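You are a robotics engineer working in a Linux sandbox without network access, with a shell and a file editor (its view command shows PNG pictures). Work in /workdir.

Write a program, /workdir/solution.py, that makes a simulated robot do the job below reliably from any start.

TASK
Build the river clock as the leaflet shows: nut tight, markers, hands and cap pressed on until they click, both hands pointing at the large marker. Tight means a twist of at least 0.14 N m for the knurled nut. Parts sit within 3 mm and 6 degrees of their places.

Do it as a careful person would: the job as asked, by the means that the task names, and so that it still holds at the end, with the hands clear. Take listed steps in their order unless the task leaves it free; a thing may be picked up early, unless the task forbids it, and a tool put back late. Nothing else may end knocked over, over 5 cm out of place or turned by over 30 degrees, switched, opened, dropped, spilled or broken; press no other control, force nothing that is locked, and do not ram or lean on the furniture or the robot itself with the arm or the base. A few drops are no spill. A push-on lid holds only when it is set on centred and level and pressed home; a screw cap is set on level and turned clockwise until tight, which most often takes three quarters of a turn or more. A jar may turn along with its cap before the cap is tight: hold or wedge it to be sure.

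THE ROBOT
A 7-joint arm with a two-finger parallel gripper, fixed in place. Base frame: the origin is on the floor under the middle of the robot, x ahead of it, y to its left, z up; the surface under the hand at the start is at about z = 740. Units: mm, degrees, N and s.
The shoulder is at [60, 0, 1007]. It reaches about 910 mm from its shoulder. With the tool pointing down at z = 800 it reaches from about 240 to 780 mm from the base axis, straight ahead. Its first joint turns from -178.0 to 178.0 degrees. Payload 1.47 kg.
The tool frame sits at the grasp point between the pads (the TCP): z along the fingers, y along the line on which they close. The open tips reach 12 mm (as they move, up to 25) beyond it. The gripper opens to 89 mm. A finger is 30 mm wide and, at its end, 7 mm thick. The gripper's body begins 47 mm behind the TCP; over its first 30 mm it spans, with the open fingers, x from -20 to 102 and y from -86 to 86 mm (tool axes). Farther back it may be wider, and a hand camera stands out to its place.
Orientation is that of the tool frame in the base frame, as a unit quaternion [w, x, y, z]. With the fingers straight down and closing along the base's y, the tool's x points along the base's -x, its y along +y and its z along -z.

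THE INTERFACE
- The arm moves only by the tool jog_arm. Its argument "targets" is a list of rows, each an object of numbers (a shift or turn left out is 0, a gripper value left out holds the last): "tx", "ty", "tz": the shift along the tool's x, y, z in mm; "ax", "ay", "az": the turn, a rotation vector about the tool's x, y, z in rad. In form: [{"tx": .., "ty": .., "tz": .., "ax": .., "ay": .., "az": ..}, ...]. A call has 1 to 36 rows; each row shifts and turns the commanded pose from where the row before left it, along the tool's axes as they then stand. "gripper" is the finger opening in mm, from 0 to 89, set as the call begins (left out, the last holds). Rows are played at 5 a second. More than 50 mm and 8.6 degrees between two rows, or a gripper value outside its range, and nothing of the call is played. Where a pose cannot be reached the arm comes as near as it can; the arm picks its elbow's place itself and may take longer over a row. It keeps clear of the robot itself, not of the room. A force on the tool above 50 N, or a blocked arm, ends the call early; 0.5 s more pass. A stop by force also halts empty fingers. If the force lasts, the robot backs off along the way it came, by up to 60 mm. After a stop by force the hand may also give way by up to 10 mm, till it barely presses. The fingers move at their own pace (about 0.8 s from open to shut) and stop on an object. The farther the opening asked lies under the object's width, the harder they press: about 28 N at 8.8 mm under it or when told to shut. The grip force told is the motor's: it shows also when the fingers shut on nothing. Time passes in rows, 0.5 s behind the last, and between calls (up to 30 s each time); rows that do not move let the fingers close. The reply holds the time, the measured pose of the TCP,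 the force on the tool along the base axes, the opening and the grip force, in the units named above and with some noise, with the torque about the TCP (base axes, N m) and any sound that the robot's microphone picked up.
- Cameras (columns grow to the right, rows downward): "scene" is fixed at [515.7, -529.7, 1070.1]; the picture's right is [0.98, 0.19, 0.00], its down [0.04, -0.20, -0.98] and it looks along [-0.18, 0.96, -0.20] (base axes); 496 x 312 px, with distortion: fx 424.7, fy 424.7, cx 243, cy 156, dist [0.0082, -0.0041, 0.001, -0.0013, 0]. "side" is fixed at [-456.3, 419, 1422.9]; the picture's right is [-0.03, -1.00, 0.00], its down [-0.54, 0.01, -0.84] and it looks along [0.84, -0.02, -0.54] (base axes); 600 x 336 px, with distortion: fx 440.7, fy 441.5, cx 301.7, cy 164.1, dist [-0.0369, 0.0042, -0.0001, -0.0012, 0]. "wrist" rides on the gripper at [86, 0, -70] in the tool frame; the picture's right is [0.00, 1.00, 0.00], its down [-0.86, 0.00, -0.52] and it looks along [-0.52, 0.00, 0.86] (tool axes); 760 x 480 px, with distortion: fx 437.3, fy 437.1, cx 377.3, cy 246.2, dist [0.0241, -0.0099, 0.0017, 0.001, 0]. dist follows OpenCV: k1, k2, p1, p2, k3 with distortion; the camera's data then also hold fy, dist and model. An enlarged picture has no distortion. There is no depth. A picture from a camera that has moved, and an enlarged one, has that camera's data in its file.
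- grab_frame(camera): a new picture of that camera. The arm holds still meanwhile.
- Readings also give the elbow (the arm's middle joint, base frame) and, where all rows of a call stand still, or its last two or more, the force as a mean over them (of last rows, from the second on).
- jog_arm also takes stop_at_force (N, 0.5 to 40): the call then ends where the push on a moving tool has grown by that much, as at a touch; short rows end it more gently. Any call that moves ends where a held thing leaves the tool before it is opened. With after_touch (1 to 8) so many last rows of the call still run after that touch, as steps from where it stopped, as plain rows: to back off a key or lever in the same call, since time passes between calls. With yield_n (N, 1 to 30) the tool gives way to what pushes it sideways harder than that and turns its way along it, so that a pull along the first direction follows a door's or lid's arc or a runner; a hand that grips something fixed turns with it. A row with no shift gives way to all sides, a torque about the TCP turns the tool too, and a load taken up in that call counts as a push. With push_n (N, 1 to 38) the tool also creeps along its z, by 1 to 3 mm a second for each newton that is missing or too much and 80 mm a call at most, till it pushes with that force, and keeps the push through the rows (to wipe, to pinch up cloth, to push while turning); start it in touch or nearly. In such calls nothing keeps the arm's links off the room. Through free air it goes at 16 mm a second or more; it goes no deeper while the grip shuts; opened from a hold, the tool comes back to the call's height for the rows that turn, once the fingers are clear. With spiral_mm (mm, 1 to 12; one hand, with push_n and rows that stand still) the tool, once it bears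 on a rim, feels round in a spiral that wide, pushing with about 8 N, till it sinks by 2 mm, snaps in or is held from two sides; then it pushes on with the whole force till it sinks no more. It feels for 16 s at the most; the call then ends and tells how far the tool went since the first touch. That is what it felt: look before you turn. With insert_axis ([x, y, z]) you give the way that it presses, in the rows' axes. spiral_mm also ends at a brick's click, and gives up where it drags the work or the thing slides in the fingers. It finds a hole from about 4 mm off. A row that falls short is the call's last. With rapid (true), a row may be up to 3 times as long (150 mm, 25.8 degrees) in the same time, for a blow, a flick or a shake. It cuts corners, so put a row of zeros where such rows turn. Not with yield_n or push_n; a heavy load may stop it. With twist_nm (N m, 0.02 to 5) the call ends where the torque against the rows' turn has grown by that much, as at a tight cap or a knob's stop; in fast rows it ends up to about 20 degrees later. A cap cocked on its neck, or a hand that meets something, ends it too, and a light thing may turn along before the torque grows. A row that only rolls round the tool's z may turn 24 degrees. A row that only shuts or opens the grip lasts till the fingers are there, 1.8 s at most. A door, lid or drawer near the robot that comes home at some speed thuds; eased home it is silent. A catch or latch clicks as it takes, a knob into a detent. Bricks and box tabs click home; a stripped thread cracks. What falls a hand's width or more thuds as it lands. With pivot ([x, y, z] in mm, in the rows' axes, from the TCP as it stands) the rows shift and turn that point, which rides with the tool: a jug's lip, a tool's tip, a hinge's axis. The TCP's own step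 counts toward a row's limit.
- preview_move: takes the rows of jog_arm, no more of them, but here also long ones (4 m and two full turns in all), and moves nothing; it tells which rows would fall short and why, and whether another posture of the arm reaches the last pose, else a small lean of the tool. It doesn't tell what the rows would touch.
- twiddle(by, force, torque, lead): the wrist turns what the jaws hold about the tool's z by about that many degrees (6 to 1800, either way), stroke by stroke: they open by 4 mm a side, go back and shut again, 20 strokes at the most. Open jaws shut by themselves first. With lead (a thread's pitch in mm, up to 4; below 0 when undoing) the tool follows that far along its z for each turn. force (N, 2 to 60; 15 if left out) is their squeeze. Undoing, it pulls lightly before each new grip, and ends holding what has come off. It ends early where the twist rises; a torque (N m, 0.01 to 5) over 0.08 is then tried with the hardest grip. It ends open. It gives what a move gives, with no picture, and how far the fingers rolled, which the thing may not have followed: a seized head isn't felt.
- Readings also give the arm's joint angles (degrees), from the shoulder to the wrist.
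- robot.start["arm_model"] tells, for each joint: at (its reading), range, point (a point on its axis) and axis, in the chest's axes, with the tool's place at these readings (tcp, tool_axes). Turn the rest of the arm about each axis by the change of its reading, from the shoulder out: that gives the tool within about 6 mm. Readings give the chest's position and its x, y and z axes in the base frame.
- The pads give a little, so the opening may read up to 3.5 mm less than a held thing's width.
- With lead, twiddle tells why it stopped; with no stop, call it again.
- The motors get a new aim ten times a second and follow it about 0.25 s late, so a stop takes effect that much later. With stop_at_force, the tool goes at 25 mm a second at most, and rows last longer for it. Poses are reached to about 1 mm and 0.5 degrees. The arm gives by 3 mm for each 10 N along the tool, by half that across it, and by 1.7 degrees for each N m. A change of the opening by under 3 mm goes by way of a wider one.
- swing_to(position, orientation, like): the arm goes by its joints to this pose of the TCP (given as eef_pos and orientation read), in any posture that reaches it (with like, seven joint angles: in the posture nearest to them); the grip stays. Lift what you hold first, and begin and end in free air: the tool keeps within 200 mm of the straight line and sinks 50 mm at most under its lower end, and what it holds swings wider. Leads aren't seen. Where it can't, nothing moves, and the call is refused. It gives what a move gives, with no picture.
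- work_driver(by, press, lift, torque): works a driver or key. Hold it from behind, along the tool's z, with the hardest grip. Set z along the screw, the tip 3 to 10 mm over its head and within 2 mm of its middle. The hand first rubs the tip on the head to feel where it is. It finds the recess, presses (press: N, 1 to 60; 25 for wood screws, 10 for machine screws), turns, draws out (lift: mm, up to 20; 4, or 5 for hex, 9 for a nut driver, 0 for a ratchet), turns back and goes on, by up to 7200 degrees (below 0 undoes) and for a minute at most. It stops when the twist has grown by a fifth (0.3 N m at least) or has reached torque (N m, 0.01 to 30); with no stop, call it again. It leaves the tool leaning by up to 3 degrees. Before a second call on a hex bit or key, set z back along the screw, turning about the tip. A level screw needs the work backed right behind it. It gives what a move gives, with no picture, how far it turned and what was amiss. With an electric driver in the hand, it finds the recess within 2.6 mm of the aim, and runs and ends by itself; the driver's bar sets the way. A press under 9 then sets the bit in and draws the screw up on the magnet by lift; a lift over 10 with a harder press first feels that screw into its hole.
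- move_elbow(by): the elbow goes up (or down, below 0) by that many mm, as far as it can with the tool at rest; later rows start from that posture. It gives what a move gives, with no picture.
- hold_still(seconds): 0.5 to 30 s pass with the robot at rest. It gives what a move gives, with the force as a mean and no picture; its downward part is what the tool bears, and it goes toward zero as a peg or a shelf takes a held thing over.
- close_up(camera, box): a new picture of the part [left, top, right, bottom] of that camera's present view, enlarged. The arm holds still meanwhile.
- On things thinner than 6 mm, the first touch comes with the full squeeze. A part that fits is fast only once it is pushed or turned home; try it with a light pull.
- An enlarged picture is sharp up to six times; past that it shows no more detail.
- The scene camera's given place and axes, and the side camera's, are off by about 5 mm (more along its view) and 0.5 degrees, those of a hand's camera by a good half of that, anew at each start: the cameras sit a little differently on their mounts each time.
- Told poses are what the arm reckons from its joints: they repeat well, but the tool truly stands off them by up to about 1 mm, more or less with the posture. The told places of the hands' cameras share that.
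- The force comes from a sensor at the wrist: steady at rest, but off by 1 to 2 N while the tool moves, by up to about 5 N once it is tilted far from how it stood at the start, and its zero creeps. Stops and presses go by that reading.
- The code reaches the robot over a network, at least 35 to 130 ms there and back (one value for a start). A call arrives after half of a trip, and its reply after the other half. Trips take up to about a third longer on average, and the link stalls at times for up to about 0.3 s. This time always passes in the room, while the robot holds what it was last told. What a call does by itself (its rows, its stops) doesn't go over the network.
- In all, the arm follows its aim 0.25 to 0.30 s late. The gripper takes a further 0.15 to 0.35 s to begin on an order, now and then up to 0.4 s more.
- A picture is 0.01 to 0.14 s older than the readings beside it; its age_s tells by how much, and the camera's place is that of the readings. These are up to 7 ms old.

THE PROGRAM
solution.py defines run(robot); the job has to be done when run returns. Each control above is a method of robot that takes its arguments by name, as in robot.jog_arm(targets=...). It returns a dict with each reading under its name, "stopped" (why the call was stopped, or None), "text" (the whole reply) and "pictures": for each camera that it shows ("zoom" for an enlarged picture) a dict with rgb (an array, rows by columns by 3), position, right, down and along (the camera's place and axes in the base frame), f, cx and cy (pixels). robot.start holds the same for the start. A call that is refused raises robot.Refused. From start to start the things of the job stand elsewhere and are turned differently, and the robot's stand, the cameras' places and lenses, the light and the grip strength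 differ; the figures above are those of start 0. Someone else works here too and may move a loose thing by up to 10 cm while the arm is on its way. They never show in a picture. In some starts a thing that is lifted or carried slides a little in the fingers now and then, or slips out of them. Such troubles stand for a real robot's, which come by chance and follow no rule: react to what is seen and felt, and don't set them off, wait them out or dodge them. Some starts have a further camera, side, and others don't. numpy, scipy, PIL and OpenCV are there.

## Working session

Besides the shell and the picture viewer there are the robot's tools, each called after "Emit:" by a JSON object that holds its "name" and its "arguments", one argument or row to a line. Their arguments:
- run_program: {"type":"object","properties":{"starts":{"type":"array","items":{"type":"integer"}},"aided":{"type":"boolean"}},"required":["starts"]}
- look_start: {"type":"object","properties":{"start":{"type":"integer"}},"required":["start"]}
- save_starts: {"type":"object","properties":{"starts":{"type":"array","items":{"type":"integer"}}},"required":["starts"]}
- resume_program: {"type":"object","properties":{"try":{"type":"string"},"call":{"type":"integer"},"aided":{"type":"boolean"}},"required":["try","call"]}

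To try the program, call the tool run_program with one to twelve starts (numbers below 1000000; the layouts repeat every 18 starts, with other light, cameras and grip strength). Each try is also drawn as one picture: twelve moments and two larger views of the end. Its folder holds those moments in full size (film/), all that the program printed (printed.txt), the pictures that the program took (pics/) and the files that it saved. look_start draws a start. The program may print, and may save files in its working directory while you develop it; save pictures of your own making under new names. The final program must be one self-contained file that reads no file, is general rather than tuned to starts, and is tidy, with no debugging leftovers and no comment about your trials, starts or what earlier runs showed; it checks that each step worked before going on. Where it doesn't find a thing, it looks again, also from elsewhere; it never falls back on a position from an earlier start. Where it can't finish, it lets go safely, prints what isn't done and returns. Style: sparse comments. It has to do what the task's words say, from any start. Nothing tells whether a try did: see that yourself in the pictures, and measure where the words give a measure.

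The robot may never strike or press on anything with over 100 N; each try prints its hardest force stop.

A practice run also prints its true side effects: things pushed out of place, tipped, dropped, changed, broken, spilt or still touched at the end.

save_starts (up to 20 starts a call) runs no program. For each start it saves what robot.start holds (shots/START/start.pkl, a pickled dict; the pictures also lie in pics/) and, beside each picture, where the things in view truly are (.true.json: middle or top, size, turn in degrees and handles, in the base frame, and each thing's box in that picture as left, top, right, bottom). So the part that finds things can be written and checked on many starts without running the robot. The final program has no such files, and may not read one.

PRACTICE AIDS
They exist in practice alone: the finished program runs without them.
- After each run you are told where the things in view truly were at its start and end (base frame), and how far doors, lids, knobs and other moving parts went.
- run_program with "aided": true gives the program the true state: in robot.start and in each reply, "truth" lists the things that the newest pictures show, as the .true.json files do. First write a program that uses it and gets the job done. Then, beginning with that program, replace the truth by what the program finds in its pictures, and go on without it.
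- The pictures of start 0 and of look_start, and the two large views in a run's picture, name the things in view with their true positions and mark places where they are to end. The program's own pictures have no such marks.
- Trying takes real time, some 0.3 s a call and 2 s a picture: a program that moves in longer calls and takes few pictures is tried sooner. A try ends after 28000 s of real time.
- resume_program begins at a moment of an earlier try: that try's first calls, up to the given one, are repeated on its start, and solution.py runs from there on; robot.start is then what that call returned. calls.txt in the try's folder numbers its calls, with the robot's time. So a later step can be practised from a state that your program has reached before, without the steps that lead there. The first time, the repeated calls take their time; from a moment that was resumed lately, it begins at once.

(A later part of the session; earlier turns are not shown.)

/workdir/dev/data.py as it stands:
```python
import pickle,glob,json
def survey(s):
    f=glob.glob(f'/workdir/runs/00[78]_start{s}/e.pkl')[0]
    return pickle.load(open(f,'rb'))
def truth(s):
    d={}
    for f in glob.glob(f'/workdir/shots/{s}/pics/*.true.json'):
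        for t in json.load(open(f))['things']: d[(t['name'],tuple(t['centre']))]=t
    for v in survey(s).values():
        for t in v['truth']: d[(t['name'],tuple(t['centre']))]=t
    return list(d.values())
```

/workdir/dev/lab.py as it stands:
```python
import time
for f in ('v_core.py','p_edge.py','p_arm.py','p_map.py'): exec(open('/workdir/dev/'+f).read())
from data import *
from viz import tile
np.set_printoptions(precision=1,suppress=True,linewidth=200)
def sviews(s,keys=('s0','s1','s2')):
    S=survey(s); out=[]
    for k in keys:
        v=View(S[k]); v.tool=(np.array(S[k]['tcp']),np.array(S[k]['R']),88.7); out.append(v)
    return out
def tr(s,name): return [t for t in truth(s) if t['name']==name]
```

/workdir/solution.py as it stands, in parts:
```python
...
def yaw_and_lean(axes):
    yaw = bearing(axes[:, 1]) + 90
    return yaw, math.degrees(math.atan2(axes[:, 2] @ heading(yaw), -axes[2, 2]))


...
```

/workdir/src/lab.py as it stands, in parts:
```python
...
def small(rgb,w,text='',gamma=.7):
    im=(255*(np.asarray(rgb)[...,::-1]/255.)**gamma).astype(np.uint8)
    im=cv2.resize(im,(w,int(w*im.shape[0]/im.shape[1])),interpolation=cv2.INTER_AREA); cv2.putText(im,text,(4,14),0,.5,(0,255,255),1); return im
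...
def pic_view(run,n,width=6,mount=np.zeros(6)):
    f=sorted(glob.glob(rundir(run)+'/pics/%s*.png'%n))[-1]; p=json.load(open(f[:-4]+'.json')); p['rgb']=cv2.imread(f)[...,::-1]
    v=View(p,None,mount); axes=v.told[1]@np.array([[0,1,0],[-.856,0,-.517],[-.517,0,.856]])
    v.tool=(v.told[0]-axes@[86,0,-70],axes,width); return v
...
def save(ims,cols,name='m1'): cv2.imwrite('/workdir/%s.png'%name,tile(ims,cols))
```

Emit:
{"name": "run_program", "arguments": {
  "starts": [224,225,226,227,228,229,230,231,232,233,234,235]
}}

```text
start 224: the program ran to its end; ended at 829 s after 475 calls; force stops 0; side effects: none; picture: runs/065_start224/film.png
truly, at the start (base frame, mm): clock movement middle [531.0, 315.0, 774.0], turned 10.0 degrees; clock face middle [125.0, 541.0, 771.0], turned -54.0 degrees; washer middle [510.0, 70.0, 767.0], turned -135.0 degrees; large hour marker middle [426.0, 154.0, 758.0], turned -135.0 degrees; small hour marker middle [277.0, 280.0, 748.0], turned 121.0 degrees; small hour marker middle [540.0, 227.0, 748.0], turned 116.0 degrees; small hour marker middle [385.0, 148.0, 748.0], turned 144.0 degrees; knurled nut middle [428.0, 265.0, 744.0], turned -34.0 degrees; hour hand middle [698.0, 330.0, 744.0], turned 5.0 degrees; minute hand middle [640.0, 294.0, 744.0], turned -16.0 degrees; center cap middle [316.0, 177.0, 745.0], turned -78.0 degrees; drilled block middle [453.0, 127.0, 753.0], turned -45.0 degrees
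truly, at the end (base frame, mm): clock movement middle [343.0, 386.0, 786.0], turned 45.0 degrees; clock face middle [347.0, 390.0, 777.0], turned -45.0 degrees; washer middle [343.0, 385.0, 785.0], turned -112.0 degrees; large hour marker middle [387.0, 430.0, 785.0], turned -124.0 degrees; small hour marker middle [387.0, 342.0, 785.0], turned 158.0 degrees; small hour marker middle [299.0, 429.0, 785.0], turned 139.0 degrees; small hour marker middle [300.0, 342.0, 785.0], turned 142.0 degrees; knurled nut middle [343.0, 386.0, 790.0], turned 79.0 degrees; hour hand middle [354.0, 396.0, 802.0], turned -45.0 degrees; minute hand middle [359.0, 401.0, 811.0], turned -45.0 degrees; center cap middle [343.0, 386.0, 820.0], turned -67.0 degrees; leaflet middle [518.0, 580.0, 873.0], turned -46.0 degrees; drying rest middle [120.0, 538.0, 752.0], turned -66.0 degrees; drilled block middle [453.0, 127.0, 753.0], turned -45.0 degrees
The nut was twisted with 0.18 N m.
marker at 9: the arm stopped on its way: stopped in row 11: the held thing left the tool; the commanded pose is now the measured one
hour hand: the hour hand slipped out of the fingers
The clock is built.

start 225: the program ran to its end; ended at 713 s after 431 calls; force stops 0; side effects: none; picture: runs/065_start225/film.png
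truly, at the start (base frame, mm): clock movement middle [690.0, 62.0, 774.0], turned -78.0 degrees; clock face middle [221.0, 460.0, 771.0], turned -47.0 degrees; washer middle [502.0, 56.0, 767.0], turned -140.0 degrees; large hour marker middle [475.0, 180.0, 748.0], turned -128.0 degrees; small hour marker middle [390.0, 56.0, 748.0], turned 145.0 degrees; small hour marker middle [557.0, 32.0, 748.0], turned -66.0 degrees; small hour marker middle [527.0, -24.0, 748.0], turned -13.0 degrees; knurled nut middle [466.0, 225.0, 744.0], turned -175.0 degrees; hour hand middle [562.0, 242.0, 744.0], turned 110.0 degrees; minute hand middle [656.0, 213.0, 744.0], turned 4.0 degrees; center cap middle [497.0, 182.0, 745.0], turned -138.0 degrees; leaflet middle [599.0, 477.0, 873.0], turned -47.0 degrees; drilled block middle [450.0, 118.0, 753.0], turned -50.0 degrees; drying rest middle [217.0, 456.0, 752.0], turned -59.0 degrees
truly, at the end (base frame, mm): clock movement middle [379.0, 350.0, 786.0], turned -45.0 degrees; clock face middle [383.0, 353.0, 777.0], turned -45.0 degrees; washer middle [379.0, 350.0, 785.0], turned -136.0 degrees; large hour marker middle [423.0, 393.0, 785.0], turned 94.0 degrees; small hour marker middle [335.0, 306.0, 785.0], turned -179.0 degrees; small hour marker middle [423.0, 306.0, 785.0], turned -25.0 degrees; small hour marker middle [335.0, 393.0, 785.0], turned 36.0 degrees; knurled nut middle [379.0, 350.0, 790.0], turned -46.0 degrees; hour hand middle [389.0, 360.0, 802.0], turned -45.0 degrees; minute hand middle [394.0, 365.0, 811.0], turned -45.0 degrees; center cap middle [379.0, 350.0, 820.0], turned -115.0 degrees; leaflet middle [599.0, 477.0, 873.0], turned -47.0 degrees; drying rest middle [217.0, 456.0, 752.0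], turned -59.0 degrees; drilled block middle [450.0, 118.0, 753.0], turned -50.0 degrees
The nut was twisted with 0.18 N m.
The clock is built.

start 226: the program ran to its end; ended at 806 s after 474 calls; force stops 0; side effects: none; picture: runs/065_start226/film.png
truly, at the start (base frame, mm): clock movement middle [434.0, 197.0, 774.0], turned 126.0 degrees; clock face middle [348.0, 566.0, 771.0], turned -60.0 degrees; washer middle [653.0, 49.0, 767.0], turned -139.0 degrees; large hour marker middle [645.0, 168.0, 748.0], turned -2.0 degrees; small hour marker middle [460.0, 126.0, 748.0], turned 139.0 degrees; small hour marker middle [732.0, 113.0, 748.0], turned 110.0 degrees; small hour marker middle [557.0, 80.0, 748.0], turned -132.0 degrees; knurled nut middle [608.0, 196.0, 744.0], turned 152.0 degrees; hour hand middle [687.0, 199.0, 744.0], turned -79.0 degrees; minute hand middle [835.0, 172.0, 744.0], turned -26.0 degrees; center cap middle [715.0, 272.0, 745.0], turned 26.0 degrees; drying rest middle [343.0, 563.0, 752.0], turned -72.0 degrees; leaflet middle [699.0, 527.0, 873.0], turned -47.0 degrees; drilled block middle [600.0, 110.0, 753.0], turned -49.0 degrees
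truly, at the end (base frame, mm): clock movement middle [520.0, 349.0, 786.0], turned 135.0 degrees; clock face middle [524.0, 353.0, 777.0], turned -46.0 degrees; washer middle [519.0, 349.0, 785.0], turned -136.0 degrees; large hour marker middle [564.0, 393.0, 785.0], turned 26.0 degrees; small hour marker middle [475.0, 306.0, 785.0], turned 48.0 degrees; small hour marker middle [563.0, 305.0, 785.0], turned 145.0 degrees; small hour marker middle [477.0, 394.0, 785.0], turned -97.0 degrees; knurled nut middle [520.0, 349.0, 790.0], turned -88.0 degrees; hour hand middle [530.0, 360.0, 802.0], turned -46.0 degrees; minute hand middle [535.0, 365.0, 811.0], turned -46.0 degrees; center cap middle [520.0, 349.0, 820.0], turned 67.0 degrees; leaflet middle [699.0, 527.0, 873.0], turned -47.0 degrees; drilled block middle [600.0, 110.0, 753.0], turned -49.0 degrees; drying rest middle [343.0, 563.0, 752.0], turned -72.0 degrees
The nut was twisted with 0.22 N m.
marker at 6: the arm stopped on its way: stopped in row 13: the held thing left the tool; the commanded pose is now the measured one
minute hand: the arm stopped on its way: stopped in row 12: the held thing left the tool; the commanded pose is now the measured one
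The clock is built.

start 227: the program ran to its end; ended at 686 s after 406 calls; force stops 0; side effects: none; picture: runs/065_start227/film.png
truly, at the start (base frame, mm): clock movement middle [643.0, 101.0, 774.0], turned 128.0 degrees; clock face middle [278.0, 497.0, 771.0], turned -27.0 degrees; washer middle [600.0, 44.0, 767.0], turned -136.0 degrees; large hour marker middle [447.0, 82.0, 748.0], turned -163.0 degrees; small hour marker middle [455.0, 198.0, 748.0], turned 98.0 degrees; small hour marker middle [585.0, -10.0, 748.0], turned -163.0 degrees; small hour marker middle [517.0, 41.0, 748.0], turned 18.0 degrees; knurled nut middle [555.0, 241.0, 744.0], turned -118.0 degrees; hour hand middle [628.0, 253.0, 744.0], turned 24.0 degrees; minute hand middle [759.0, 242.0, 744.0], turned -52.0 degrees; center cap middle [542.0, 302.0, 745.0], turned 145.0 degrees; drying rest middle [276.0, 492.0, 752.0], turned -39.0 degrees; leaflet middle [547.0, 563.0, 873.0], turned -40.0 degrees
truly, at the end (base frame, mm): clock movement middle [414.0, 385.0, 786.0], turned 135.0 degrees; clock face middle [418.0, 389.0, 777.0], turned -46.0 degrees; washer middle [414.0, 385.0, 785.0], turned -136.0 degrees; large hour marker middle [459.0, 428.0, 785.0], turned 162.0 degrees; small hour marker middle [457.0, 340.0, 785.0], turned 108.0 degrees; small hour marker middle [371.0, 429.0, 785.0], turned -110.0 degrees; small hour marker middle [370.0, 342.0, 785.0], turned 57.0 degrees; knurled nut middle [414.0, 385.0, 790.0], turned -3.0 degrees; hour hand middle [425.0, 395.0, 802.0], turned -46.0 degrees; minute hand middle [430.0, 400.0, 811.0], turned -46.0 degrees; center cap middle [414.0, 385.0, 820.0], turned 158.0 degrees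; leaflet middle [547.0, 563.0, 873.0], turned -40.0 degrees; drying rest middle [276.0, 492.0, 752.0], turned -39.0 degrees; drilled block middle [543.0, 102.0, 753.0], turned -46.0 degrees
The nut was twisted with 0.23 N m.
The clock is built.

start 228: the program ran to its end; ended at 606 s after 374 calls; force stops 0; side effects: none; picture: runs/065_start228/film.png
truly, at the start (base frame, mm): clock movement middle [627.0, 208.0, 774.0], turned -35.0 degrees; clock face middle [234.0, 389.0, 771.0], turned -23.0 degrees; washer middle [616.0, 35.0, 767.0], turned -135.0 degrees; large hour marker middle [421.0, 139.0, 748.0], turned 139.0 degrees; small hour marker middle [578.0, 153.0, 748.0], turned -155.0 degrees; small hour marker middle [528.0, 4.0, 748.0], turned 161.0 degrees; small hour marker middle [693.0, -8.0, 748.0], turned -109.0 degrees; knurled nut middle [446.0, 182.0, 744.0], turned 53.0 degrees; hour hand middle [684.0, 169.0, 744.0], turned -56.0 degrees; minute hand middle [727.0, 231.0, 744.0], turned 1.0 degrees; center cap middle [620.0, 121.0, 745.0], turned 10.0 degrees; drilled block middle [559.0, 92.0, 753.0], turned -45.0 degrees
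truly, at the end (base frame, mm): clock movement middle [449.0, 350.0, 786.0], turned -45.0 degrees; clock face middle [453.0, 354.0, 777.0], turned -46.0 degrees; washer middle [449.0, 350.0, 785.0], turned -136.0 degrees; large hour marker middle [493.0, 393.0, 785.0], turned 162.0 degrees; small hour marker middle [492.0, 305.0, 785.0], turned -127.0 degrees; small hour marker middle [404.0, 307.0, 785.0], turned -155.0 degrees; small hour marker middle [406.0, 394.0, 785.0], turned -64.0 degrees; knurled nut middle [449.0, 350.0, 790.0], turned 163.0 degrees; hour hand middle [460.0, 360.0, 802.0], turned -46.0 degrees; minute hand middle [465.0, 365.0, 811.0], turned -46.0 degrees; center cap middle [449.0, 350.0, 820.0], turned 42.0 degrees; leaflet middle [622.0, 511.0, 873.0], turned -38.0 degrees; drying rest middle [232.0, 384.0, 752.0], turned -35.0 degrees; drilled block middle [559.0, 92.0, 753.0], turned -45.0 degrees
The nut was twisted with 0.17 N m.
The clock is built.

start 229: the program ran to its end; ended at 804 s after 471 calls; force stops 0; side effects: none; picture: runs/065_start229/film.png
truly, at the start (base frame, mm): clock movement middle [785.0, 99.0, 774.0], turned -24.0 degrees; clock face middle [227.0, 562.0, 771.0], turned -10.0 degrees; washer middle [598.0, 105.0, 767.0], turned -138.0 degrees; large hour marker middle [606.0, 290.0, 748.0], turned 17.0 degrees; small hour marker middle [515.0, 283.0, 748.0], turned 141.0 degrees; small hour marker middle [593.0, 199.0, 748.0], turned -62.0 degrees; small hour marker middle [506.0, 108.0, 748.0], turned 97.0 degrees; knurled nut middle [548.0, 313.0, 744.0], turned -139.0 degrees; hour hand middle [572.0, 243.0, 744.0], turned -60.0 degrees; minute hand middle [682.0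, 140.0, 744.0], turned -62.0 degrees; center cap middle [611.0, 335.0, 745.0], turned 150.0 degrees; drilled block middle [544.0, 165.0, 753.0], turned -48.0 degrees
truly, at the end (base frame, mm): clock movement middle [449.0, 420.0, 786.0], turned 45.0 degrees; clock face middle [453.0, 424.0, 777.0], turned -46.0 degrees; washer middle [449.0, 420.0, 785.0], turned -135.0 degrees; large hour marker middle [494.0, 464.0, 785.0], turned 33.0 degrees; small hour marker middle [492.0, 376.0, 785.0], turned 31.0 degrees; small hour marker middle [405.0, 377.0, 785.0], turned -38.0 degrees; small hour marker middle [406.0, 465.0, 785.0], turned 127.0 degrees; knurled nut middle [449.0, 420.0, 790.0], turned -28.0 degrees; hour hand middle [460.0, 430.0, 802.0], turned -46.0 degrees; minute hand middle [465.0, 435.0, 811.0], turned -46.0 degrees; center cap middle [449.0, 420.0, 820.0], turned -173.0 degrees; leaflet middle [594.0, 595.0, 873.0], turned -46.0 degrees; drying rest middle [226.0, 556.0, 752.0], turned -22.0 degrees; drilled block middle [544.0, 165.0, 753.0], turned -48.0 degrees
The nut was twisted with 0.20 N m.
marker at 3: the arm stopped on its way: stopped in row 10: the held thing left the tool; the commanded pose is now the measured one
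marker at 12: the arm stopped on its way: stopped in row 8: the held thing left the tool; the commanded pose is now the measured one
The clock is built.

start 230: the program ran to its end; ended at 615 s after 376 calls; force stops 0; side effects: none; picture: runs/065_start230/film.png
truly, at the start (base frame, mm): clock movement middle [499.0, 338.0, 774.0], turned 114.0 degrees; clock face middle [178.0, 566.0, 771.0], turned -15.0 degrees; washer middle [392.0, 68.0, 767.0], turned -133.0 degrees; large hour marker middle [401.0, 334.0, 748.0], turned -143.0 degrees; small hour marker middle [374.0, 300.0, 748.0], turned -76.0 degrees; small hour marker middle [335.0, 121.0, 758.0], turned -133.0 degrees; small hour marker middle [392.0, 216.0, 748.0], turned 99.0 degrees; knurled nut middle [339.0, 256.0, 744.0], turned -32.0 degrees; hour hand middle [637.0, 366.0, 744.0], turned 29.0 degrees; minute hand middle [592.0, 309.0, 744.0], turned -70.0 degrees; center cap middle [488.0, 261.0, 745.0], turned -142.0 degrees; drilled block middle [333.0, 123.0, 753.0], turned -43.0 degrees
truly, at the end (base frame, mm): clock movement middle [308.0, 420.0, 786.0], turned 44.0 degrees; clock face middle [312.0, 425.0, 777.0], turned -43.0 degrees; washer middle [307.0, 420.0, 785.0], turned -136.0 degrees; large hour marker middle [351.0, 466.0, 785.0], turned -141.0 degrees; small hour marker middle [353.0, 378.0, 785.0], turned -73.0 degrees; small hour marker middle [263.0, 463.0, 785.0], turned -110.0 degrees; small hour marker middle [266.0, 376.0, 785.0], turned 112.0 degrees; knurled nut middle [308.0, 420.0, 790.0], turned 81.0 degrees; hour hand middle [318.0, 431.0, 802.0], turned -44.0 degrees; minute hand middle [323.0, 436.0, 811.0], turned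 -43.0 degrees; center cap middle [308.0, 420.0, 820.0], turned -127.0 degrees; leaflet middle [491.0, 600.0, 873.0], turned -46.0 degrees; drying rest middle [176.0, 561.0, 752.0], turned -27.0 degrees; drilled block middle [333.0, 123.0, 753.0], turned -43.0 degrees
The nut was twisted with 0.21 N m.
The clock is built.

start 231: the program ran to its end; ended at 671 s after 385 calls; force stops 0; side effects: none; picture: runs/065_start231/film.png
truly, at the start (base frame, mm): clock movement middle [645.0, -51.0, 774.0], turned -121.0 degrees; clock face middle [256.0, 428.0, 771.0], turned -43.0 degrees; washer middle [581.0, -1.0, 767.0], turned -135.0 degrees; large hour marker middle [380.0, 111.0, 748.0], turned -169.0 degrees; small hour marker middle [313.0, 182.0, 748.0], turned -17.0 degrees; small hour marker middle [474.0, 40.0, 746.0], turned -46.0 degrees; small hour marker middle [579.0, 241.0, 748.0], turned -27.0 degrees; knurled nut middle [520.0, 188.0, 744.0], turned 159.0 degrees; hour hand middle [653.0, 294.0, 744.0], turned -21.0 degrees; minute hand middle [677.0, 64.0, 744.0], turned -58.0 degrees; center cap middle [555.0, 273.0, 745.0], turned -173.0 degrees; drilled block middle [523.0, 57.0, 753.0], turned -45.0 degrees
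truly, at the end (base frame, mm): clock movement middle [415.0, 315.0, 786.0], turned -45.0 degrees; clock face middle [419.0, 318.0, 777.0], turned -47.0 degrees; washer middle [415.0, 315.0, 785.0], turned -136.0 degrees; large hour marker middle [460.0, 357.0, 785.0], turned 154.0 degrees; small hour marker middle [370.0, 272.0, 785.0], turned -10.0 degrees; small hour marker middle [373.0, 360.0, 785.0], turned -136.0 degrees; small hour marker middle [457.0, 269.0, 785.0], turned -9.0 degrees; knurled nut middle [415.0, 315.0, 790.0], turned -86.0 degrees; hour hand middle [426.0, 325.0, 802.0], turned -47.0 degrees; minute hand middle [431.0, 330.0, 811.0], turned -46.0 degrees; center cap middle [415.0, 315.0, 820.0], turned -104.0 degrees; leaflet middle [495.0, 547.0, 873.0], turned -46.0 degrees; drying rest middle [252.0, 424.0, 752.0], turned -55.0 degrees; drilled block middle [523.0, 57.0, 753.0], turned -45.0 degrees
The nut was twisted with 0.21 N m.
The clock is built.

start 232: the program ran to its end; ended at 1019 s after 547 calls; force stops 0; side effects: none; picture: runs/065_start232/film.png
truly, at the start (base frame, mm): clock movement middle [645.0, 103.0, 774.0], turned 37.0 degrees; clock face middle [313.0, 674.0, 771.0], turned -25.0 degrees; washer middle [616.0, 176.0, 767.0], turned -135.0 degrees; large hour marker middle [532.0, 260.0, 758.0], turned -135.0 degrees; small hour marker middle [426.0, 287.0, 748.0], turned -16.0 degrees; small hour marker middle [701.0, 231.0, 748.0], turned -62.0 degrees; small hour marker middle [466.0, 254.0, 748.0], turned 88.0 degrees; knurled nut middle [639.0, 398.0, 744.0], turned 148.0 degrees; hour hand middle [650.0, 326.0, 744.0], turned -84.0 degrees; minute hand middle [753.0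, 403.0, 744.0], turned -16.0 degrees; center cap middle [532.0, 343.0, 745.0], turned -136.0 degrees; drilled block middle [559.0, 233.0, 753.0], turned -45.0 degrees
truly, at the end (base frame, mm): clock movement middle [449.0, 492.0, 786.0], turned 45.0 degrees; clock face middle [453.0, 497.0, 777.0], turned -42.0 degrees; washer middle [449.0, 492.0, 785.0], turned -136.0 degrees; large hour marker middle [491.0, 539.0, 785.0], turned -116.0 degrees; small hour marker middle [408.0, 447.0, 785.0], turned -6.0 degrees; small hour marker middle [404.0, 534.0, 785.0], turned -34.0 degrees; small hour marker middle [495.0, 451.0, 785.0], turned 104.0 degrees; knurled nut middle [449.0, 492.0, 790.0], turned -99.0 degrees; hour hand middle [459.0, 504.0, 802.0], turned -42.0 degrees; minute hand middle [464.0, 509.0, 811.0], turned -42.0 degrees; center cap middle [449.0, 492.0, 820.0], turned -125.0 degrees; leaflet middle [645.0, 659.0, 873.0], turned -45.0 degrees; drying rest middle [310.0, 669.0, 752.0], turned -37.0 degrees; drilled block middle [559.0, 233.0, 753.0], turned -45.0 degrees
The nut was twisted with 0.22 N m.
marker at 9: the arm stopped on its way: stopped in row 9: the held thing left the tool; the commanded pose is now the measured one
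minute hand: the fingers missed the minute hand
minute hand: the fingers missed the minute hand
minute hand: the fingers missed the minute hand
minute hand: the fingers missed the minute hand
minute hand: the fingers missed the minute hand
minute hand: the fingers missed the minute hand
The clock is built.

start 233: the program ran to its end; ended at 632 s after 387 calls; force stops 0; side effects: none; picture: runs/065_start233/film.png
truly, at the start (base frame, mm): clock movement middle [303.0, 197.0, 774.0], turned -124.0 degrees; clock face middle [196.0, 524.0, 771.0], turned -18.0 degrees; washer middle [510.0, 70.0, 767.0], turned -135.0 degrees; large hour marker middle [522.0, 183.0, 748.0], turned -93.0 degrees; small hour marker middle [438.0, 232.0, 748.0], turned -31.0 degrees; small hour marker middle [608.0, 99.0, 748.0], turned 157.0 degrees; small hour marker middle [539.0, 125.0, 748.0], turned -178.0 degrees; knurled nut middle [474.0, 299.0, 744.0], turned -60.0 degrees; hour hand middle [591.0, 222.0, 744.0], turned -146.0 degrees; minute hand middle [641.0, 189.0, 744.0], turned -36.0 degrees; center cap middle [489.0, 238.0, 745.0], turned 29.0 degrees; drilled block middle [453.0, 127.0, 753.0], turned -45.0 degrees; leaflet middle [559.0, 522.0, 873.0], turned -48.0 degrees; drying rest middle [195.0, 518.0, 752.0], turned -30.0 degrees
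truly, at the end (base frame, mm): clock movement middle [343.0, 385.0, 786.0], turned -135.0 degrees; clock face middle [347.0, 389.0, 777.0], turned -44.0 degrees; washer middle [343.0, 385.0, 785.0], turned -134.0 degrees; large hour marker middle [386.0, 430.0, 785.0], turned -69.0 degrees; small hour marker middle [388.0, 342.0, 785.0], turned -17.0 degrees; small hour marker middle [298.0, 428.0, 785.0], turned -167.0 degrees; small hour marker middle [300.0, 340.0, 785.0], turned -146.0 degrees; knurled nut middle [343.0, 385.0, 790.0], turned 54.0 degrees; hour hand middle [353.0, 396.0, 802.0], turned -44.0 degrees; minute hand middle [358.0, 401.0, 811.0], turned -44.0 degrees; center cap middle [343.0, 385.0, 820.0], turned 45.0 degrees; leaflet middle [559.0, 522.0, 873.0], turned -48.0 degrees; drying rest middle [195.0, 518.0, 752.0], turned -30.0 degrees; drilled block middle [453.0, 127.0, 753.0], turned -45.0 degrees
The nut was twisted with 0.21 N m.
The clock is built.

start 234: the program ran to its end; ended at 663 s after 410 calls; force stops 0; side effects: none; picture: runs/065_start234/film.png
truly, at the start (base frame, mm): clock movement middle [204.0, 421.0, 774.0], turned 88.0 degrees; clock face middle [233.0, 632.0, 771.0], turned -24.0 degrees; washer middle [609.0, 173.0, 767.0], turned -123.0 degrees; large hour marker middle [436.0, 348.0, 748.0], turned -147.0 degrees; small hour marker middle [392.0, 399.0, 760.0], turned 54.0 degrees; small hour marker middle [397.0, 321.0, 748.0], turned -147.0 degrees; small hour marker middle [421.0, 153.0, 748.0], turned 34.0 degrees; knurled nut middle [520.0, 394.0, 744.0], turned -71.0 degrees; hour hand middle [666.0, 359.0, 744.0], turned 59.0 degrees; minute hand middle [587.0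, 335.0, 744.0], turned -46.0 degrees; center cap middle [541.0, 357.0, 745.0], turned -52.0 degrees; drying rest middle [231.0, 627.0, 752.0], turned -36.0 degrees
truly, at the end (base frame, mm): clock movement middle [379.0, 492.0, 786.0], turned 45.0 degrees; clock face middle [384.0, 495.0, 777.0], turned -46.0 degrees; washer middle [380.0, 492.0, 785.0], turned -136.0 degrees; large hour marker middle [424.0, 535.0, 785.0], turned -145.0 degrees; small hour marker middle [423.0, 447.0, 785.0], turned -13.0 degrees; small hour marker middle [335.0, 448.0, 785.0], turned -147.0 degrees; small hour marker middle [336.0, 536.0, 785.0], turned 55.0 degrees; knurled nut middle [379.0, 492.0, 790.0], turned 7.0 degrees; hour hand middle [390.0, 502.0, 802.0], turned -46.0 degrees; minute hand middle [395.0, 507.0, 811.0], turned -46.0 degrees; center cap middle [379.0, 492.0, 820.0], turned -43.0 degrees; leaflet middle [570.0, 634.0, 873.0], turned -39.0 degrees; drying rest middle [230.0, 627.0, 752.0], turned -36.0 degrees; drilled block middle [541.0, 217.0, 753.0], turned -33.0 degrees
The nut was twisted with 0.18 N m.
The clock is built.

start 235: the program ran to its end; ended at 641 s after 375 calls; force stops 0; side effects: none; picture: runs/065_start235/film.png
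truly, at the start (base frame, mm): clock movement middle [621.0, -61.0, 774.0], turned 46.0 degrees; clock face middle [178.0, 497.0, 771.0], turned -39.0 degrees; washer middle [548.0, 34.0, 767.0], turned -138.0 degrees; large hour marker middle [340.0, 119.0, 748.0], turned 1.0 degrees; small hour marker middle [307.0, 195.0, 748.0], turned -53.0 degrees; small hour marker middle [447.0, 9.0, 748.0], turned 76.0 degrees; small hour marker middle [523.0, 62.0, 758.0], turned -138.0 degrees; knurled nut middle [488.0, 205.0, 744.0], turned 0.0 degrees; hour hand middle [549.0, 147.0, 744.0], turned -84.0 degrees; minute hand middle [699.0, 263.0, 744.0], turned -48.0 degrees; center cap middle [578.0, 225.0, 745.0], turned 81.0 degrees; drilled block middle [494.0, 94.0, 753.0], turned -48.0 degrees
truly, at the end (base frame, mm): clock movement middle [379.0, 350.0, 786.0], turned 45.0 degrees; clock face middle [383.0, 354.0, 777.0], turned -46.0 degrees; washer middle [379.0, 350.0, 785.0], turned -134.0 degrees; large hour marker middle [423.0, 394.0, 785.0], turned 23.0 degrees; small hour marker middle [422.0, 306.0, 785.0], turned -48.0 degrees; small hour marker middle [336.0, 395.0, 785.0], turned 119.0 degrees; small hour marker middle [335.0, 307.0, 785.0], turned -102.0 degrees; knurled nut middle [379.0, 350.0, 790.0], turned 121.0 degrees; hour hand middle [390.0, 360.0, 802.0], turned -46.0 degrees; minute hand middle [395.0, 365.0, 811.0], turned -46.0 degrees; center cap middle [379.0, 350.0, 820.0], turned 102.0 degrees; leaflet middle [582.0, 502.0, 873.0], turned -42.0 degrees; drying rest middle [174.0, 493.0, 752.0], turned -51.0 degrees; drilled block middle [494.0, 94.0, 753.0], turned -48.0 degrees
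The nut was twisted with 0.18 N m.
The clock is built.
```

```bash
cd /workdir; ls runs/065_start232; ls runs/065_start232/pics | wc -l; sed -n 395,520p runs/065_start232/calls.txt | cut -c1-230
```

```text
calls.txt
film
film.png
pics
printed.txt
solution.py
332
395 685.4 s jog_arm
396 686.8 s jog_arm
397 688.1 s jog_arm
398 689.5 s jog_arm
399 693.6 s jog_arm
400 694.5 s jog_arm
401 696.9 s swing_to
402 697.8 s jog_arm
403 697.9 s grab_frame
404 700.3 s jog_arm
405 700.3 s grab_frame
406 702.7 s jog_arm
407 702.8 s grab_frame
408 709.5 s jog_arm
409 709.6 s grab_frame
410 712.6 s jog_arm
411 712.6 s close_up
412 715.6 s jog_arm
413 715.6 s close_up
414 719.6 s jog_arm
415 719.6 s close_up
416 722.4 s jog_arm
417 722.5 s close_up
418 740.3 s jog_arm
419 741.5 s jog_arm
420 742.9 s jog_arm
421 744.1 s jog_arm
422 745.7 s jog_arm
423 748.5 s jog_arm
424 748.5 s grab_frame
425 750.9 s jog_arm
426 750.9 s grab_frame
427 753.4 s jog_arm
428 753.4 s grab_frame
429 761.9 s jog_arm
430 762.0 s grab_frame
431 765.1 s jog_arm
432 765.2 s close_up
433 768.0 s jog_arm
434 768.0 s close_up
435 772.2 s jog_arm
436 772.3 s close_up
437 775.1 s jog_arm
438 775.2 s close_up
439 793.2 s jog_arm
440 794.3 s jog_arm
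441 795.7 s jog_arm
442 797.0 s jog_arm
443 798.4 s jog_arm
444 801.4 s jog_arm
445 801.4 s grab_frame
446 803.8 s jog_arm
447 803.9 s grab_frame
448 806.3 s jog_arm
449 806.4 s grab_frame
450 814.7 s jog_arm
451 814.7 s grab_frame
452 817.9 s jog_arm
453 817.9 s close_up
454 820.8 s jog_arm
455 820.8 s close_up
456 824.8 s jog_arm
457 824.9 s close_up
458 827.7 s jog_arm
459 827.7 s close_up
460 843.9 s jog_arm
461 845.1 s jog_arm
462 846.4 s jog_arm
463 847.8 s jog_arm
464 849.2 s jog_arm
465 853.4 s jog_arm
466 854.2 s jog_arm
467 856.6 s swing_to
468 857.6 s jog_arm
469 857.6 s grab_frame
470 860.1 s jog_arm
471 860.1 s grab_frame
472 862.5 s jog_arm
473 862.6 s grab_frame
474 873.6 s jog_arm
475 873.6 s grab_frame
476 877.0 s jog_arm
477 877.0 s close_up
478 879.9 s jog_arm
479 879.9 s close_up
480 883.9 s jog_arm
481 884.0 s close_up
482 886.8 s jog_arm
483 886.8 s close_up
484 905.4 s jog_arm
485 907.6 s jog_arm
486 908.7 s jog_arm
487 909.7 s jog_arm
488 910.8 s jog_arm
489 910.9 s close_up
490 913.0 s jog_arm
491 915.8 s jog_arm
492 918.0 s jog_arm
493 919.0 s jog_arm
494 920.2 s jog_arm
495 921.3 s jog_arm
496 924.0 s jog_arm
497 924.0 s close_up
498 926.9 s jog_arm
499 926.9 s close_up
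500 944.0 s jog_arm
501 945.2 s jog_arm
502 946.6 s jog_arm
503 946.6 s close_up
504 948.7 s jog_arm
505 952.7 s jog_arm
506 952.8 s close_up
507 955.2 s jog_arm
508 957.3 s jog_arm
509 958.5 s jog_arm
510 959.7 s jog_arm
511 961.9 s jog_arm
512 961.9 s close_up
513 964.7 s jog_arm
514 964.8 s close_up
515 969.3 s jog_arm
516 969.3 s close_up
517 972.1 s jog_arm
518 972.2 s close_up
519 975.1 s jog_arm
520 975.1 s close_up
```

View /workdir/runs/065_start232/film.png

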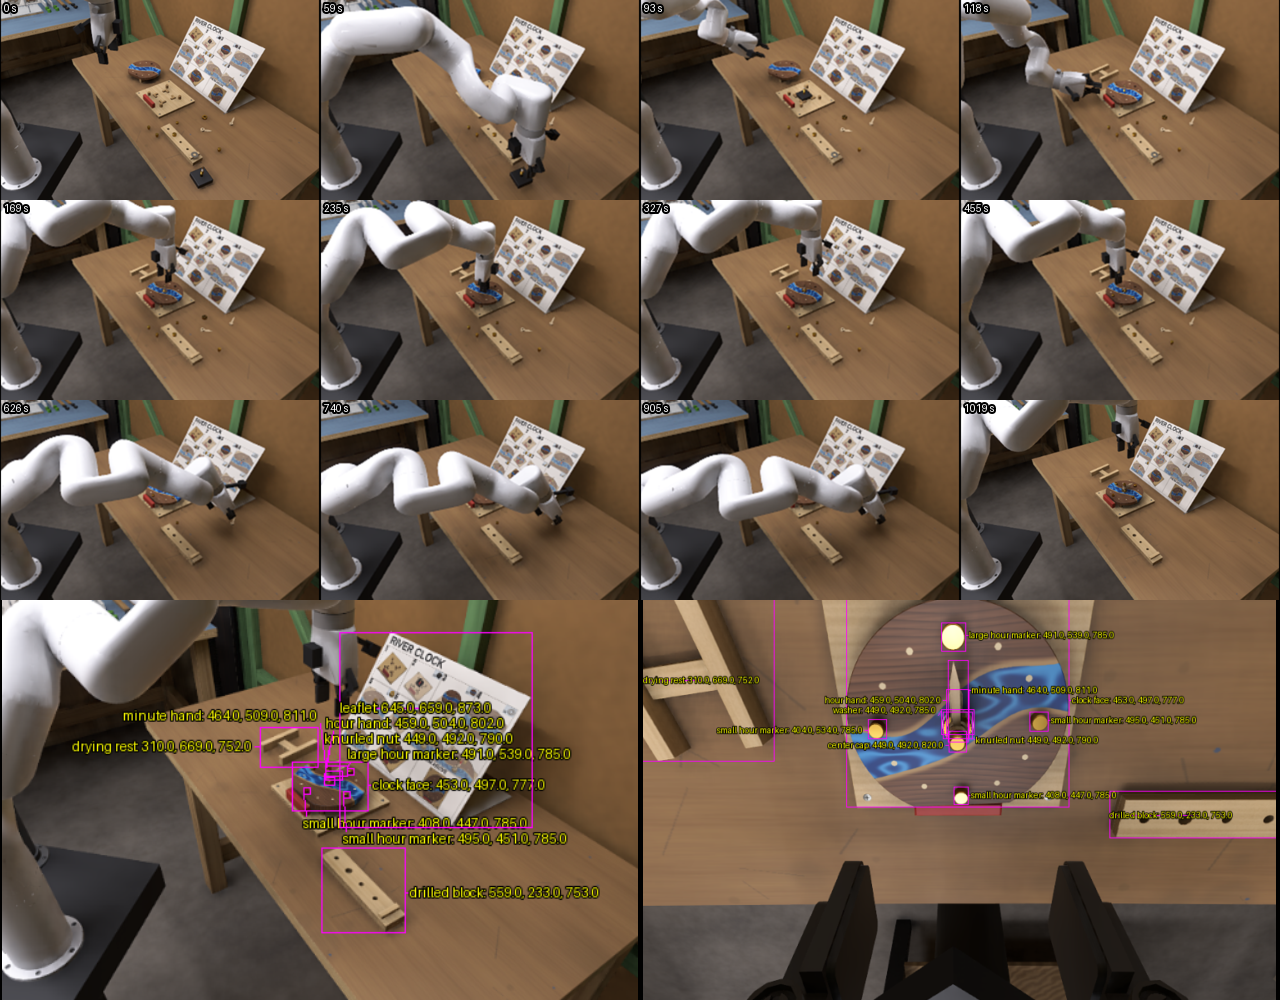

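```bash
cd /workdir/runs/065_start232; ls pics | grep png | tail -85 | tr '\n' ' '; sed -n 350,396p calls.txt | tr '\n' ';'; ls film; cd ../..; grep -n "minute" runs/062_start214/log.txt | cut -c1-200 | tail -12; cat src/lab.py
```

```text
340_zoom.png 342_zoom.png 347_zoom.png 350_zoom.png 356_zoom.png 358_zoom.png 360_wrist.png 362_zoom.png 365_zoom.png 367_zoom.png 369_zoom.png 373_zoom.png 376_zoom.png 383_zoom.png 385_zoom.png 387_wrist.png 389_zoom.png 391_zoom.png 393_zoom.png 395_zoom.png 403_wrist.png 405_wrist.png 407_wrist.png 409_wrist.png 411_zoom.png 413_zoom.png 415_zoom.png 418_zoom.png 425_wrist.png 427_wrist.png 429_wrist.png 431_wrist.png 434_zoom.png 436_zoom.png 438_zoom.png 440_zoom.png 451_wrist.png 453_wrist.png 455_wrist.png 457_wrist.png 459_zoom.png 461_zoom.png 463_zoom.png 465_zoom.png 473_wrist.png 475_wrist.png 477_wrist.png 479_wrist.png 481_zoom.png 483_zoom.png 485_zoom.png 487_zoom.png 495_wrist.png 497_wrist.png 499_wrist.png 501_wrist.png 503_zoom.png 505_zoom.png 507_zoom.png 509_zoom.png 520_wrist.png 522_wrist.png 524_wrist.png 526_wrist.png 528_zoom.png 530_zoom.png 532_zoom.png 534_zoom.png 541_zoom.png 549_zoom.png 551_zoom.png 555_zoom.png 558_zoom.png 565_zoom.png 567_zoom.png 569_zoom.png 571_zoom.png 573_zoom.png 575_zoom.png 577_zoom.png 579_zoom.png 583_zoom.png 586_zoom.png 596_zoom.png 598_zoom.png 350 583.7 s jog_arm;351 583.7 s close_up;352 593.6 s jog_arm;353 594.7 s jog_arm;354 596.1 s jog_arm;355 597.4 s jog_arm;356 598.8 s jog_arm;357 601.6 s jog_arm;358 601.6 s grab_frame;359 604.0 s jog_arm;360 604.0 s grab_frame;361 606.5 s jog_arm;362 606.5 s grab_frame;363 614.1 s jog_arm;364 614.1 s grab_frame;365 617.1 s jog_arm;366 617.2 s close_up;367 620.0 s jog_arm;368 620.0 s close_up;369 623.6 s jog_arm;370 623.6 s close_up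;371 626.5 s jog_arm;372 626.5 s close_up;373 637.2 s jog_arm;374 638.4 s jog_arm;375 639.9 s jog_arm;376 641.2 s jog_arm;377 642.6 s jog_arm;378 645.6 s jog_arm;379 645.6 s grab_frame;380 648.0 s jog_arm;381 648.1 s grab_frame;382 650.5 s jog_arm;383 650.5 s grab_frame;384 657.3 s jog_arm;385 657.3 s grab_frame;386 660.3 s jog_arm;387 660.3 s close_up;388 663.1 s jog_arm;389 663.2 s close_up;390 666.7 s jog_arm;391 666.8 s close_up;392 669.6 s jog_arm;393 669.6 s close_up;394 684.2 s jog_arm;395 685.4 s jog_arm;396 686.8 s jog_arm;00_0s.png
01_59s.png
02_93s.png
03_118s.png
04_169s.png
05_235s.png
06_327s.png
07_455s.png
08_626s.png
09_740s.png
10_905s.png
11_1019s.png
21:    minute hand 746.3,380.9,740.0 yaw 74.0  
325:* locate True minute hand 746.8,380.8,740.6 73.5 axis 0.0,0.0,1.0 
331:* hold minute hand -12.7,-0.0,26.6 slide,turn 0.8,-0.2 
333:* took minute hand 748.8,381.9,772.1 yaw 29 lean 22 w 14/27
340:* locate True minute hand 618.3,312.3,740.6 51.5 axis 0.0,0.0,1.0 
344:* hold minute hand 0.2,0.0,28.4 slide,turn 0.6,-0.4 
346:* took minute hand 618.3,312.3,769.3 yaw 29 lean 0 w 14/27
348:* hold minute hand 0.2,0.0,28.4 slide,turn 0.6,-0.5 
357:* seated True minute hand 0.0,0.2,0.9 yaw-90 -43.7 face -43.7 0.51 
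import time, pickle, glob, sys
for f in ('a_core','b_edge','c_map','d_parts','e_arm','f_bench','g_face','h_hand','h_job'):
    if glob.glob('/workdir/src/%s.py'%f): exec(compile(open('/workdir/src/%s.py'%f).read(),f,'exec'))
sys.path.append('/workdir/dev')
from data import survey as old_survey, truth as old_truth
from viz import tile
np.set_printoptions(precision=1,suppress=True,linewidth=200)
def sviews(s,keys=('s0','s1','s2')):
    S=old_survey(s)
    return [View(S[k],(np.array(S[k]['tcp']),np.array(S[k]['R']),88.7),np.zeros(6)) for k in keys]
def start(s): return pickle.load(open(f'/workdir/shots/{s}/start.pkl','rb'))
def foot(t):
    p=np.array(t['centre'],float); p[2]=t['foot_top_z'][0]
    return p-{'hour hand':15,'minute hand':22,'clock face':5.5}.get(t['name'],0)*heading(t['yaw']+90)
def rundir(r):
    g=sorted(glob.glob('/workdir/runs/*' if r is None else '/workdir/runs/%s'%r)); return g[-1]
def kept(r=None):
    f=open(rundir(r)+'/keep.pkl','rb'); out=[]
    while True:
        try: k=pickle.load(f)
        except Exception: return out
        out.append(k)
def views_of(k): return [View(v['pic'],v['tool'],k['mount'] if v['tool'] is not None else np.zeros(6)) for v in k['views']]
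def small(rgb,w,text='',gamma=.7):
    im=(255*(np.asarray(rgb)[...,::-1]/255.)**gamma).astype(np.uint8)
    im=cv2.resize(im,(w,int(w*im.shape[0]/im.shape[1])),interpolation=cv2.INTER_AREA); cv2.putText(im,text,(4,14),0,.5,(0,255,255),1); return im
def drawn(v,edges,colour=(0,255,0)):
    im=v.rgb.astype(np.uint8).copy()
    for u in v.project(edges[:,:3]): cv2.circle(im,(int(u[0]*8),int(u[1]*8)),12,colour,-1,cv2.LINE_AA,3)
    return im
def bench_of(k,s=0):
    b=(Job if 'Job' in globals() else Bench).__new__(Job if 'Job' in globals() else Bench); b.things=[]; b.colour=k['colour']; b.held=None; b.surveys=1
    for kind,p,a,f in k['things']: t=Thing(kind,p,a); t.fitted=f; b.things.append(t)
    return b
import json
def pic_view(run,n,width=6,mount=np.zeros(6)):
    f=sorted(glob.glob(rundir(run)+'/pics/%s*.png'%n))[-1]; p=json.load(open(f[:-4]+'.json')); p['rgb']=cv2.imread(f)[...,::-1]
    v=View(p,None,mount); axes=v.told[1]@np.array([[0,1,0],[-.856,0,-.517],[-.517,0,.856]])
    v.tool=(v.told[0]-axes@[86,0,-70],axes,width); return v
import types
def fake(k, s):
    b=bench_of(k); st=start(100+(s-100)%18); b.arm=types.SimpleNamespace(kin=Kinematics(st), aim=(np.array([450,200,900.]),upright(30)), pos=np.array([450,200,900.]), mount=k['mount'], width=40); b.blanks=[]; b.keep_out=np.zeros((0,3)); return b
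import os
def index(r):
    d=rundir(r); p=d+'/keep.idx'
    if not os.path.exists(p):
        f=open(d+'/keep.pkl','rb'); out=[]
        while True:
            at=f.tell()
            try: k=pickle.load(f)
            except Exception: break
            out.append(dict(at=at,name=k['name'],things=k['things'],truth=k['truth'],guess=k.get('guess')))
        pickle.dump(out,open(p,'wb'))
    return pickle.load(open(p,'rb'))
def case(r,i):
    f=open(rundir(r)+'/keep.pkl','rb'); f.seek(index(r)[i]['at']); return pickle.load(f)
def crop(v,P,half=110,w=380,text=''):
    u=v.project(np.array(P,float)); h=half*v.scale(np.array(P,float))
    M=np.array([[w/(2*h),0,w/2-u[0]*w/(2*h)],[0,w/(2*h),w/2-u[1]*w/(2*h)]])
    return small(cv2.warpAffine(v.rgb,M,(w,w),flags=cv2.INTER_CUBIC).clip(0,255),w,text)
def save(ims,cols,name='m1'): cv2.imwrite('/workdir/%s.png'%name,tile(ims,cols))
```

```bash
cd /workdir/src; cat > t42.py <<'E'
from lab import *
r='065_start232'
ims=[]
for n in (365,367,369,373,376,383,385,389,391,393,395,411,413,415,418,434,436,438,440,459,461,463,465,481,483,485,487,503,505,507,509,528,530,532,534,541):
    v=pic_view(r,'%03d'%n)
    pos,axes,_=v.tool
    ims.append(small(v.rgb,300,'%d %d,%d,%d y%d l%d'%(n,*pos,*yaw_and_lean(axes))))
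save(ims,6)
E
python3 t42.py; sed -n 715,735p ../solution.py; grep -n "def tip_reach" -A12 ../solution.py; grep -n "def tool_points" -A22 ../solution.py
```

```text
    for guess in guesses:
        match(views, fields, [], guess, 1., rises)
    thing = max(guesses, key=lambda guess: refine(views, guess, True))
    return thing if agreement(views, sharp, thing) > .45 else None


def upright(yaw, lean=0.):
    """Tool pointing down with its camera toward yaw; lean swings the fingers toward that side."""
    return rot_z(yaw) @ np.diag([1., -1., -1.]) @ rot([0, 1, 0], lean)


def yaw_and_lean(axes):
    yaw = bearing(axes[:, 1]) + 90
    return yaw, math.degrees(math.atan2(axes[:, 2] @ heading(yaw), -axes[2, 2]))


def sideways(yaw, dip, side):
    """Tool pointing along yaw, dipped, closing up and down; camera on its left (side 1) or right."""
    z = heading(yaw) * math.cos(math.radians(dip)) - UP * math.sin(math.radians(dip))
    x = side * heading(yaw + 90)
    return np.array([x, np.cross(z, x), z]).T
194:def tip_reach(width):
195-    return math.sqrt(55. ** 2 - (width / 2 - 9) ** 2) - 30.
196-
197-
198-def clear_of_fingers(view):
199-    mask = np.ones(view.rgb.shape[:2], np.uint8)
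200-    pos, axes, width = view.tool
201-    for side in (-1, 1):
202-        for thickness, start in ((8, 1), (15, -10), (22, -36)):
203-            corners = np.array([(x, side * (width / 2 + y), tip_reach(width) + z)
204-                                for x in (-15.5, 15.5) for y in (-1, thickness) for z in (start, -60)])
205-            cv2.fillConvexPoly(mask, cv2.convexHull(view.project(pos + corners @ axes.T).astype(np.int32)), 0)
206-    return cv2.erode(mask, np.ones((7, 7), np.uint8)).astype(np.float32)
559:def tool_points(width):
560-    tip = tip_reach(width)
561-    knuckle = min(52, 86 - width / 2)
562-    section = [(0, tip), (3.5, tip), (7, tip), (7, tip - 9), (14, tip - 10), (14, tip - 22), (14, tip - 35), (30, tip - 42),
563-               (knuckle, -44), (knuckle, -60)]
564-    return np.vstack([BODY, [(x, side * (width / 2 + y), z) for x in np.linspace(-15, 15, 7) for y, z in section for side in (-1, 1)]])
565-
566-
567-# Parts are searched for in pictures at a quarter of their size: by their edges, brass ones by their colour as well.
568-
569-def silhouette(view, lumps, corner, size):
570-    canvas = np.zeros(size, np.uint8)
571-    for lump in lumps:
572-        cv2.fillConvexPoly(canvas, cv2.convexHull(((view.project(lump) - corner) * 4).astype(np.int32)), 255, cv2.LINE_8, 4)
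573-    return canvas / np.float32(255)
574-
575-
576-def brass_mask(view, place, others=()):
577-    """1 on brass, -1 off it, and little on the other lumps."""
578-    logs = np.log(cv2.GaussianBlur(view.rgb, (0, 0), 2)[::4, ::4] + 4)
579-    yellow = logs @ np.float32([.3, .7, -1])
580-    mask = ramp(yellow - np.median(yellow), .2, .5)
581-    reach = 2 * int(2 * view.scale(place)) + 1
```

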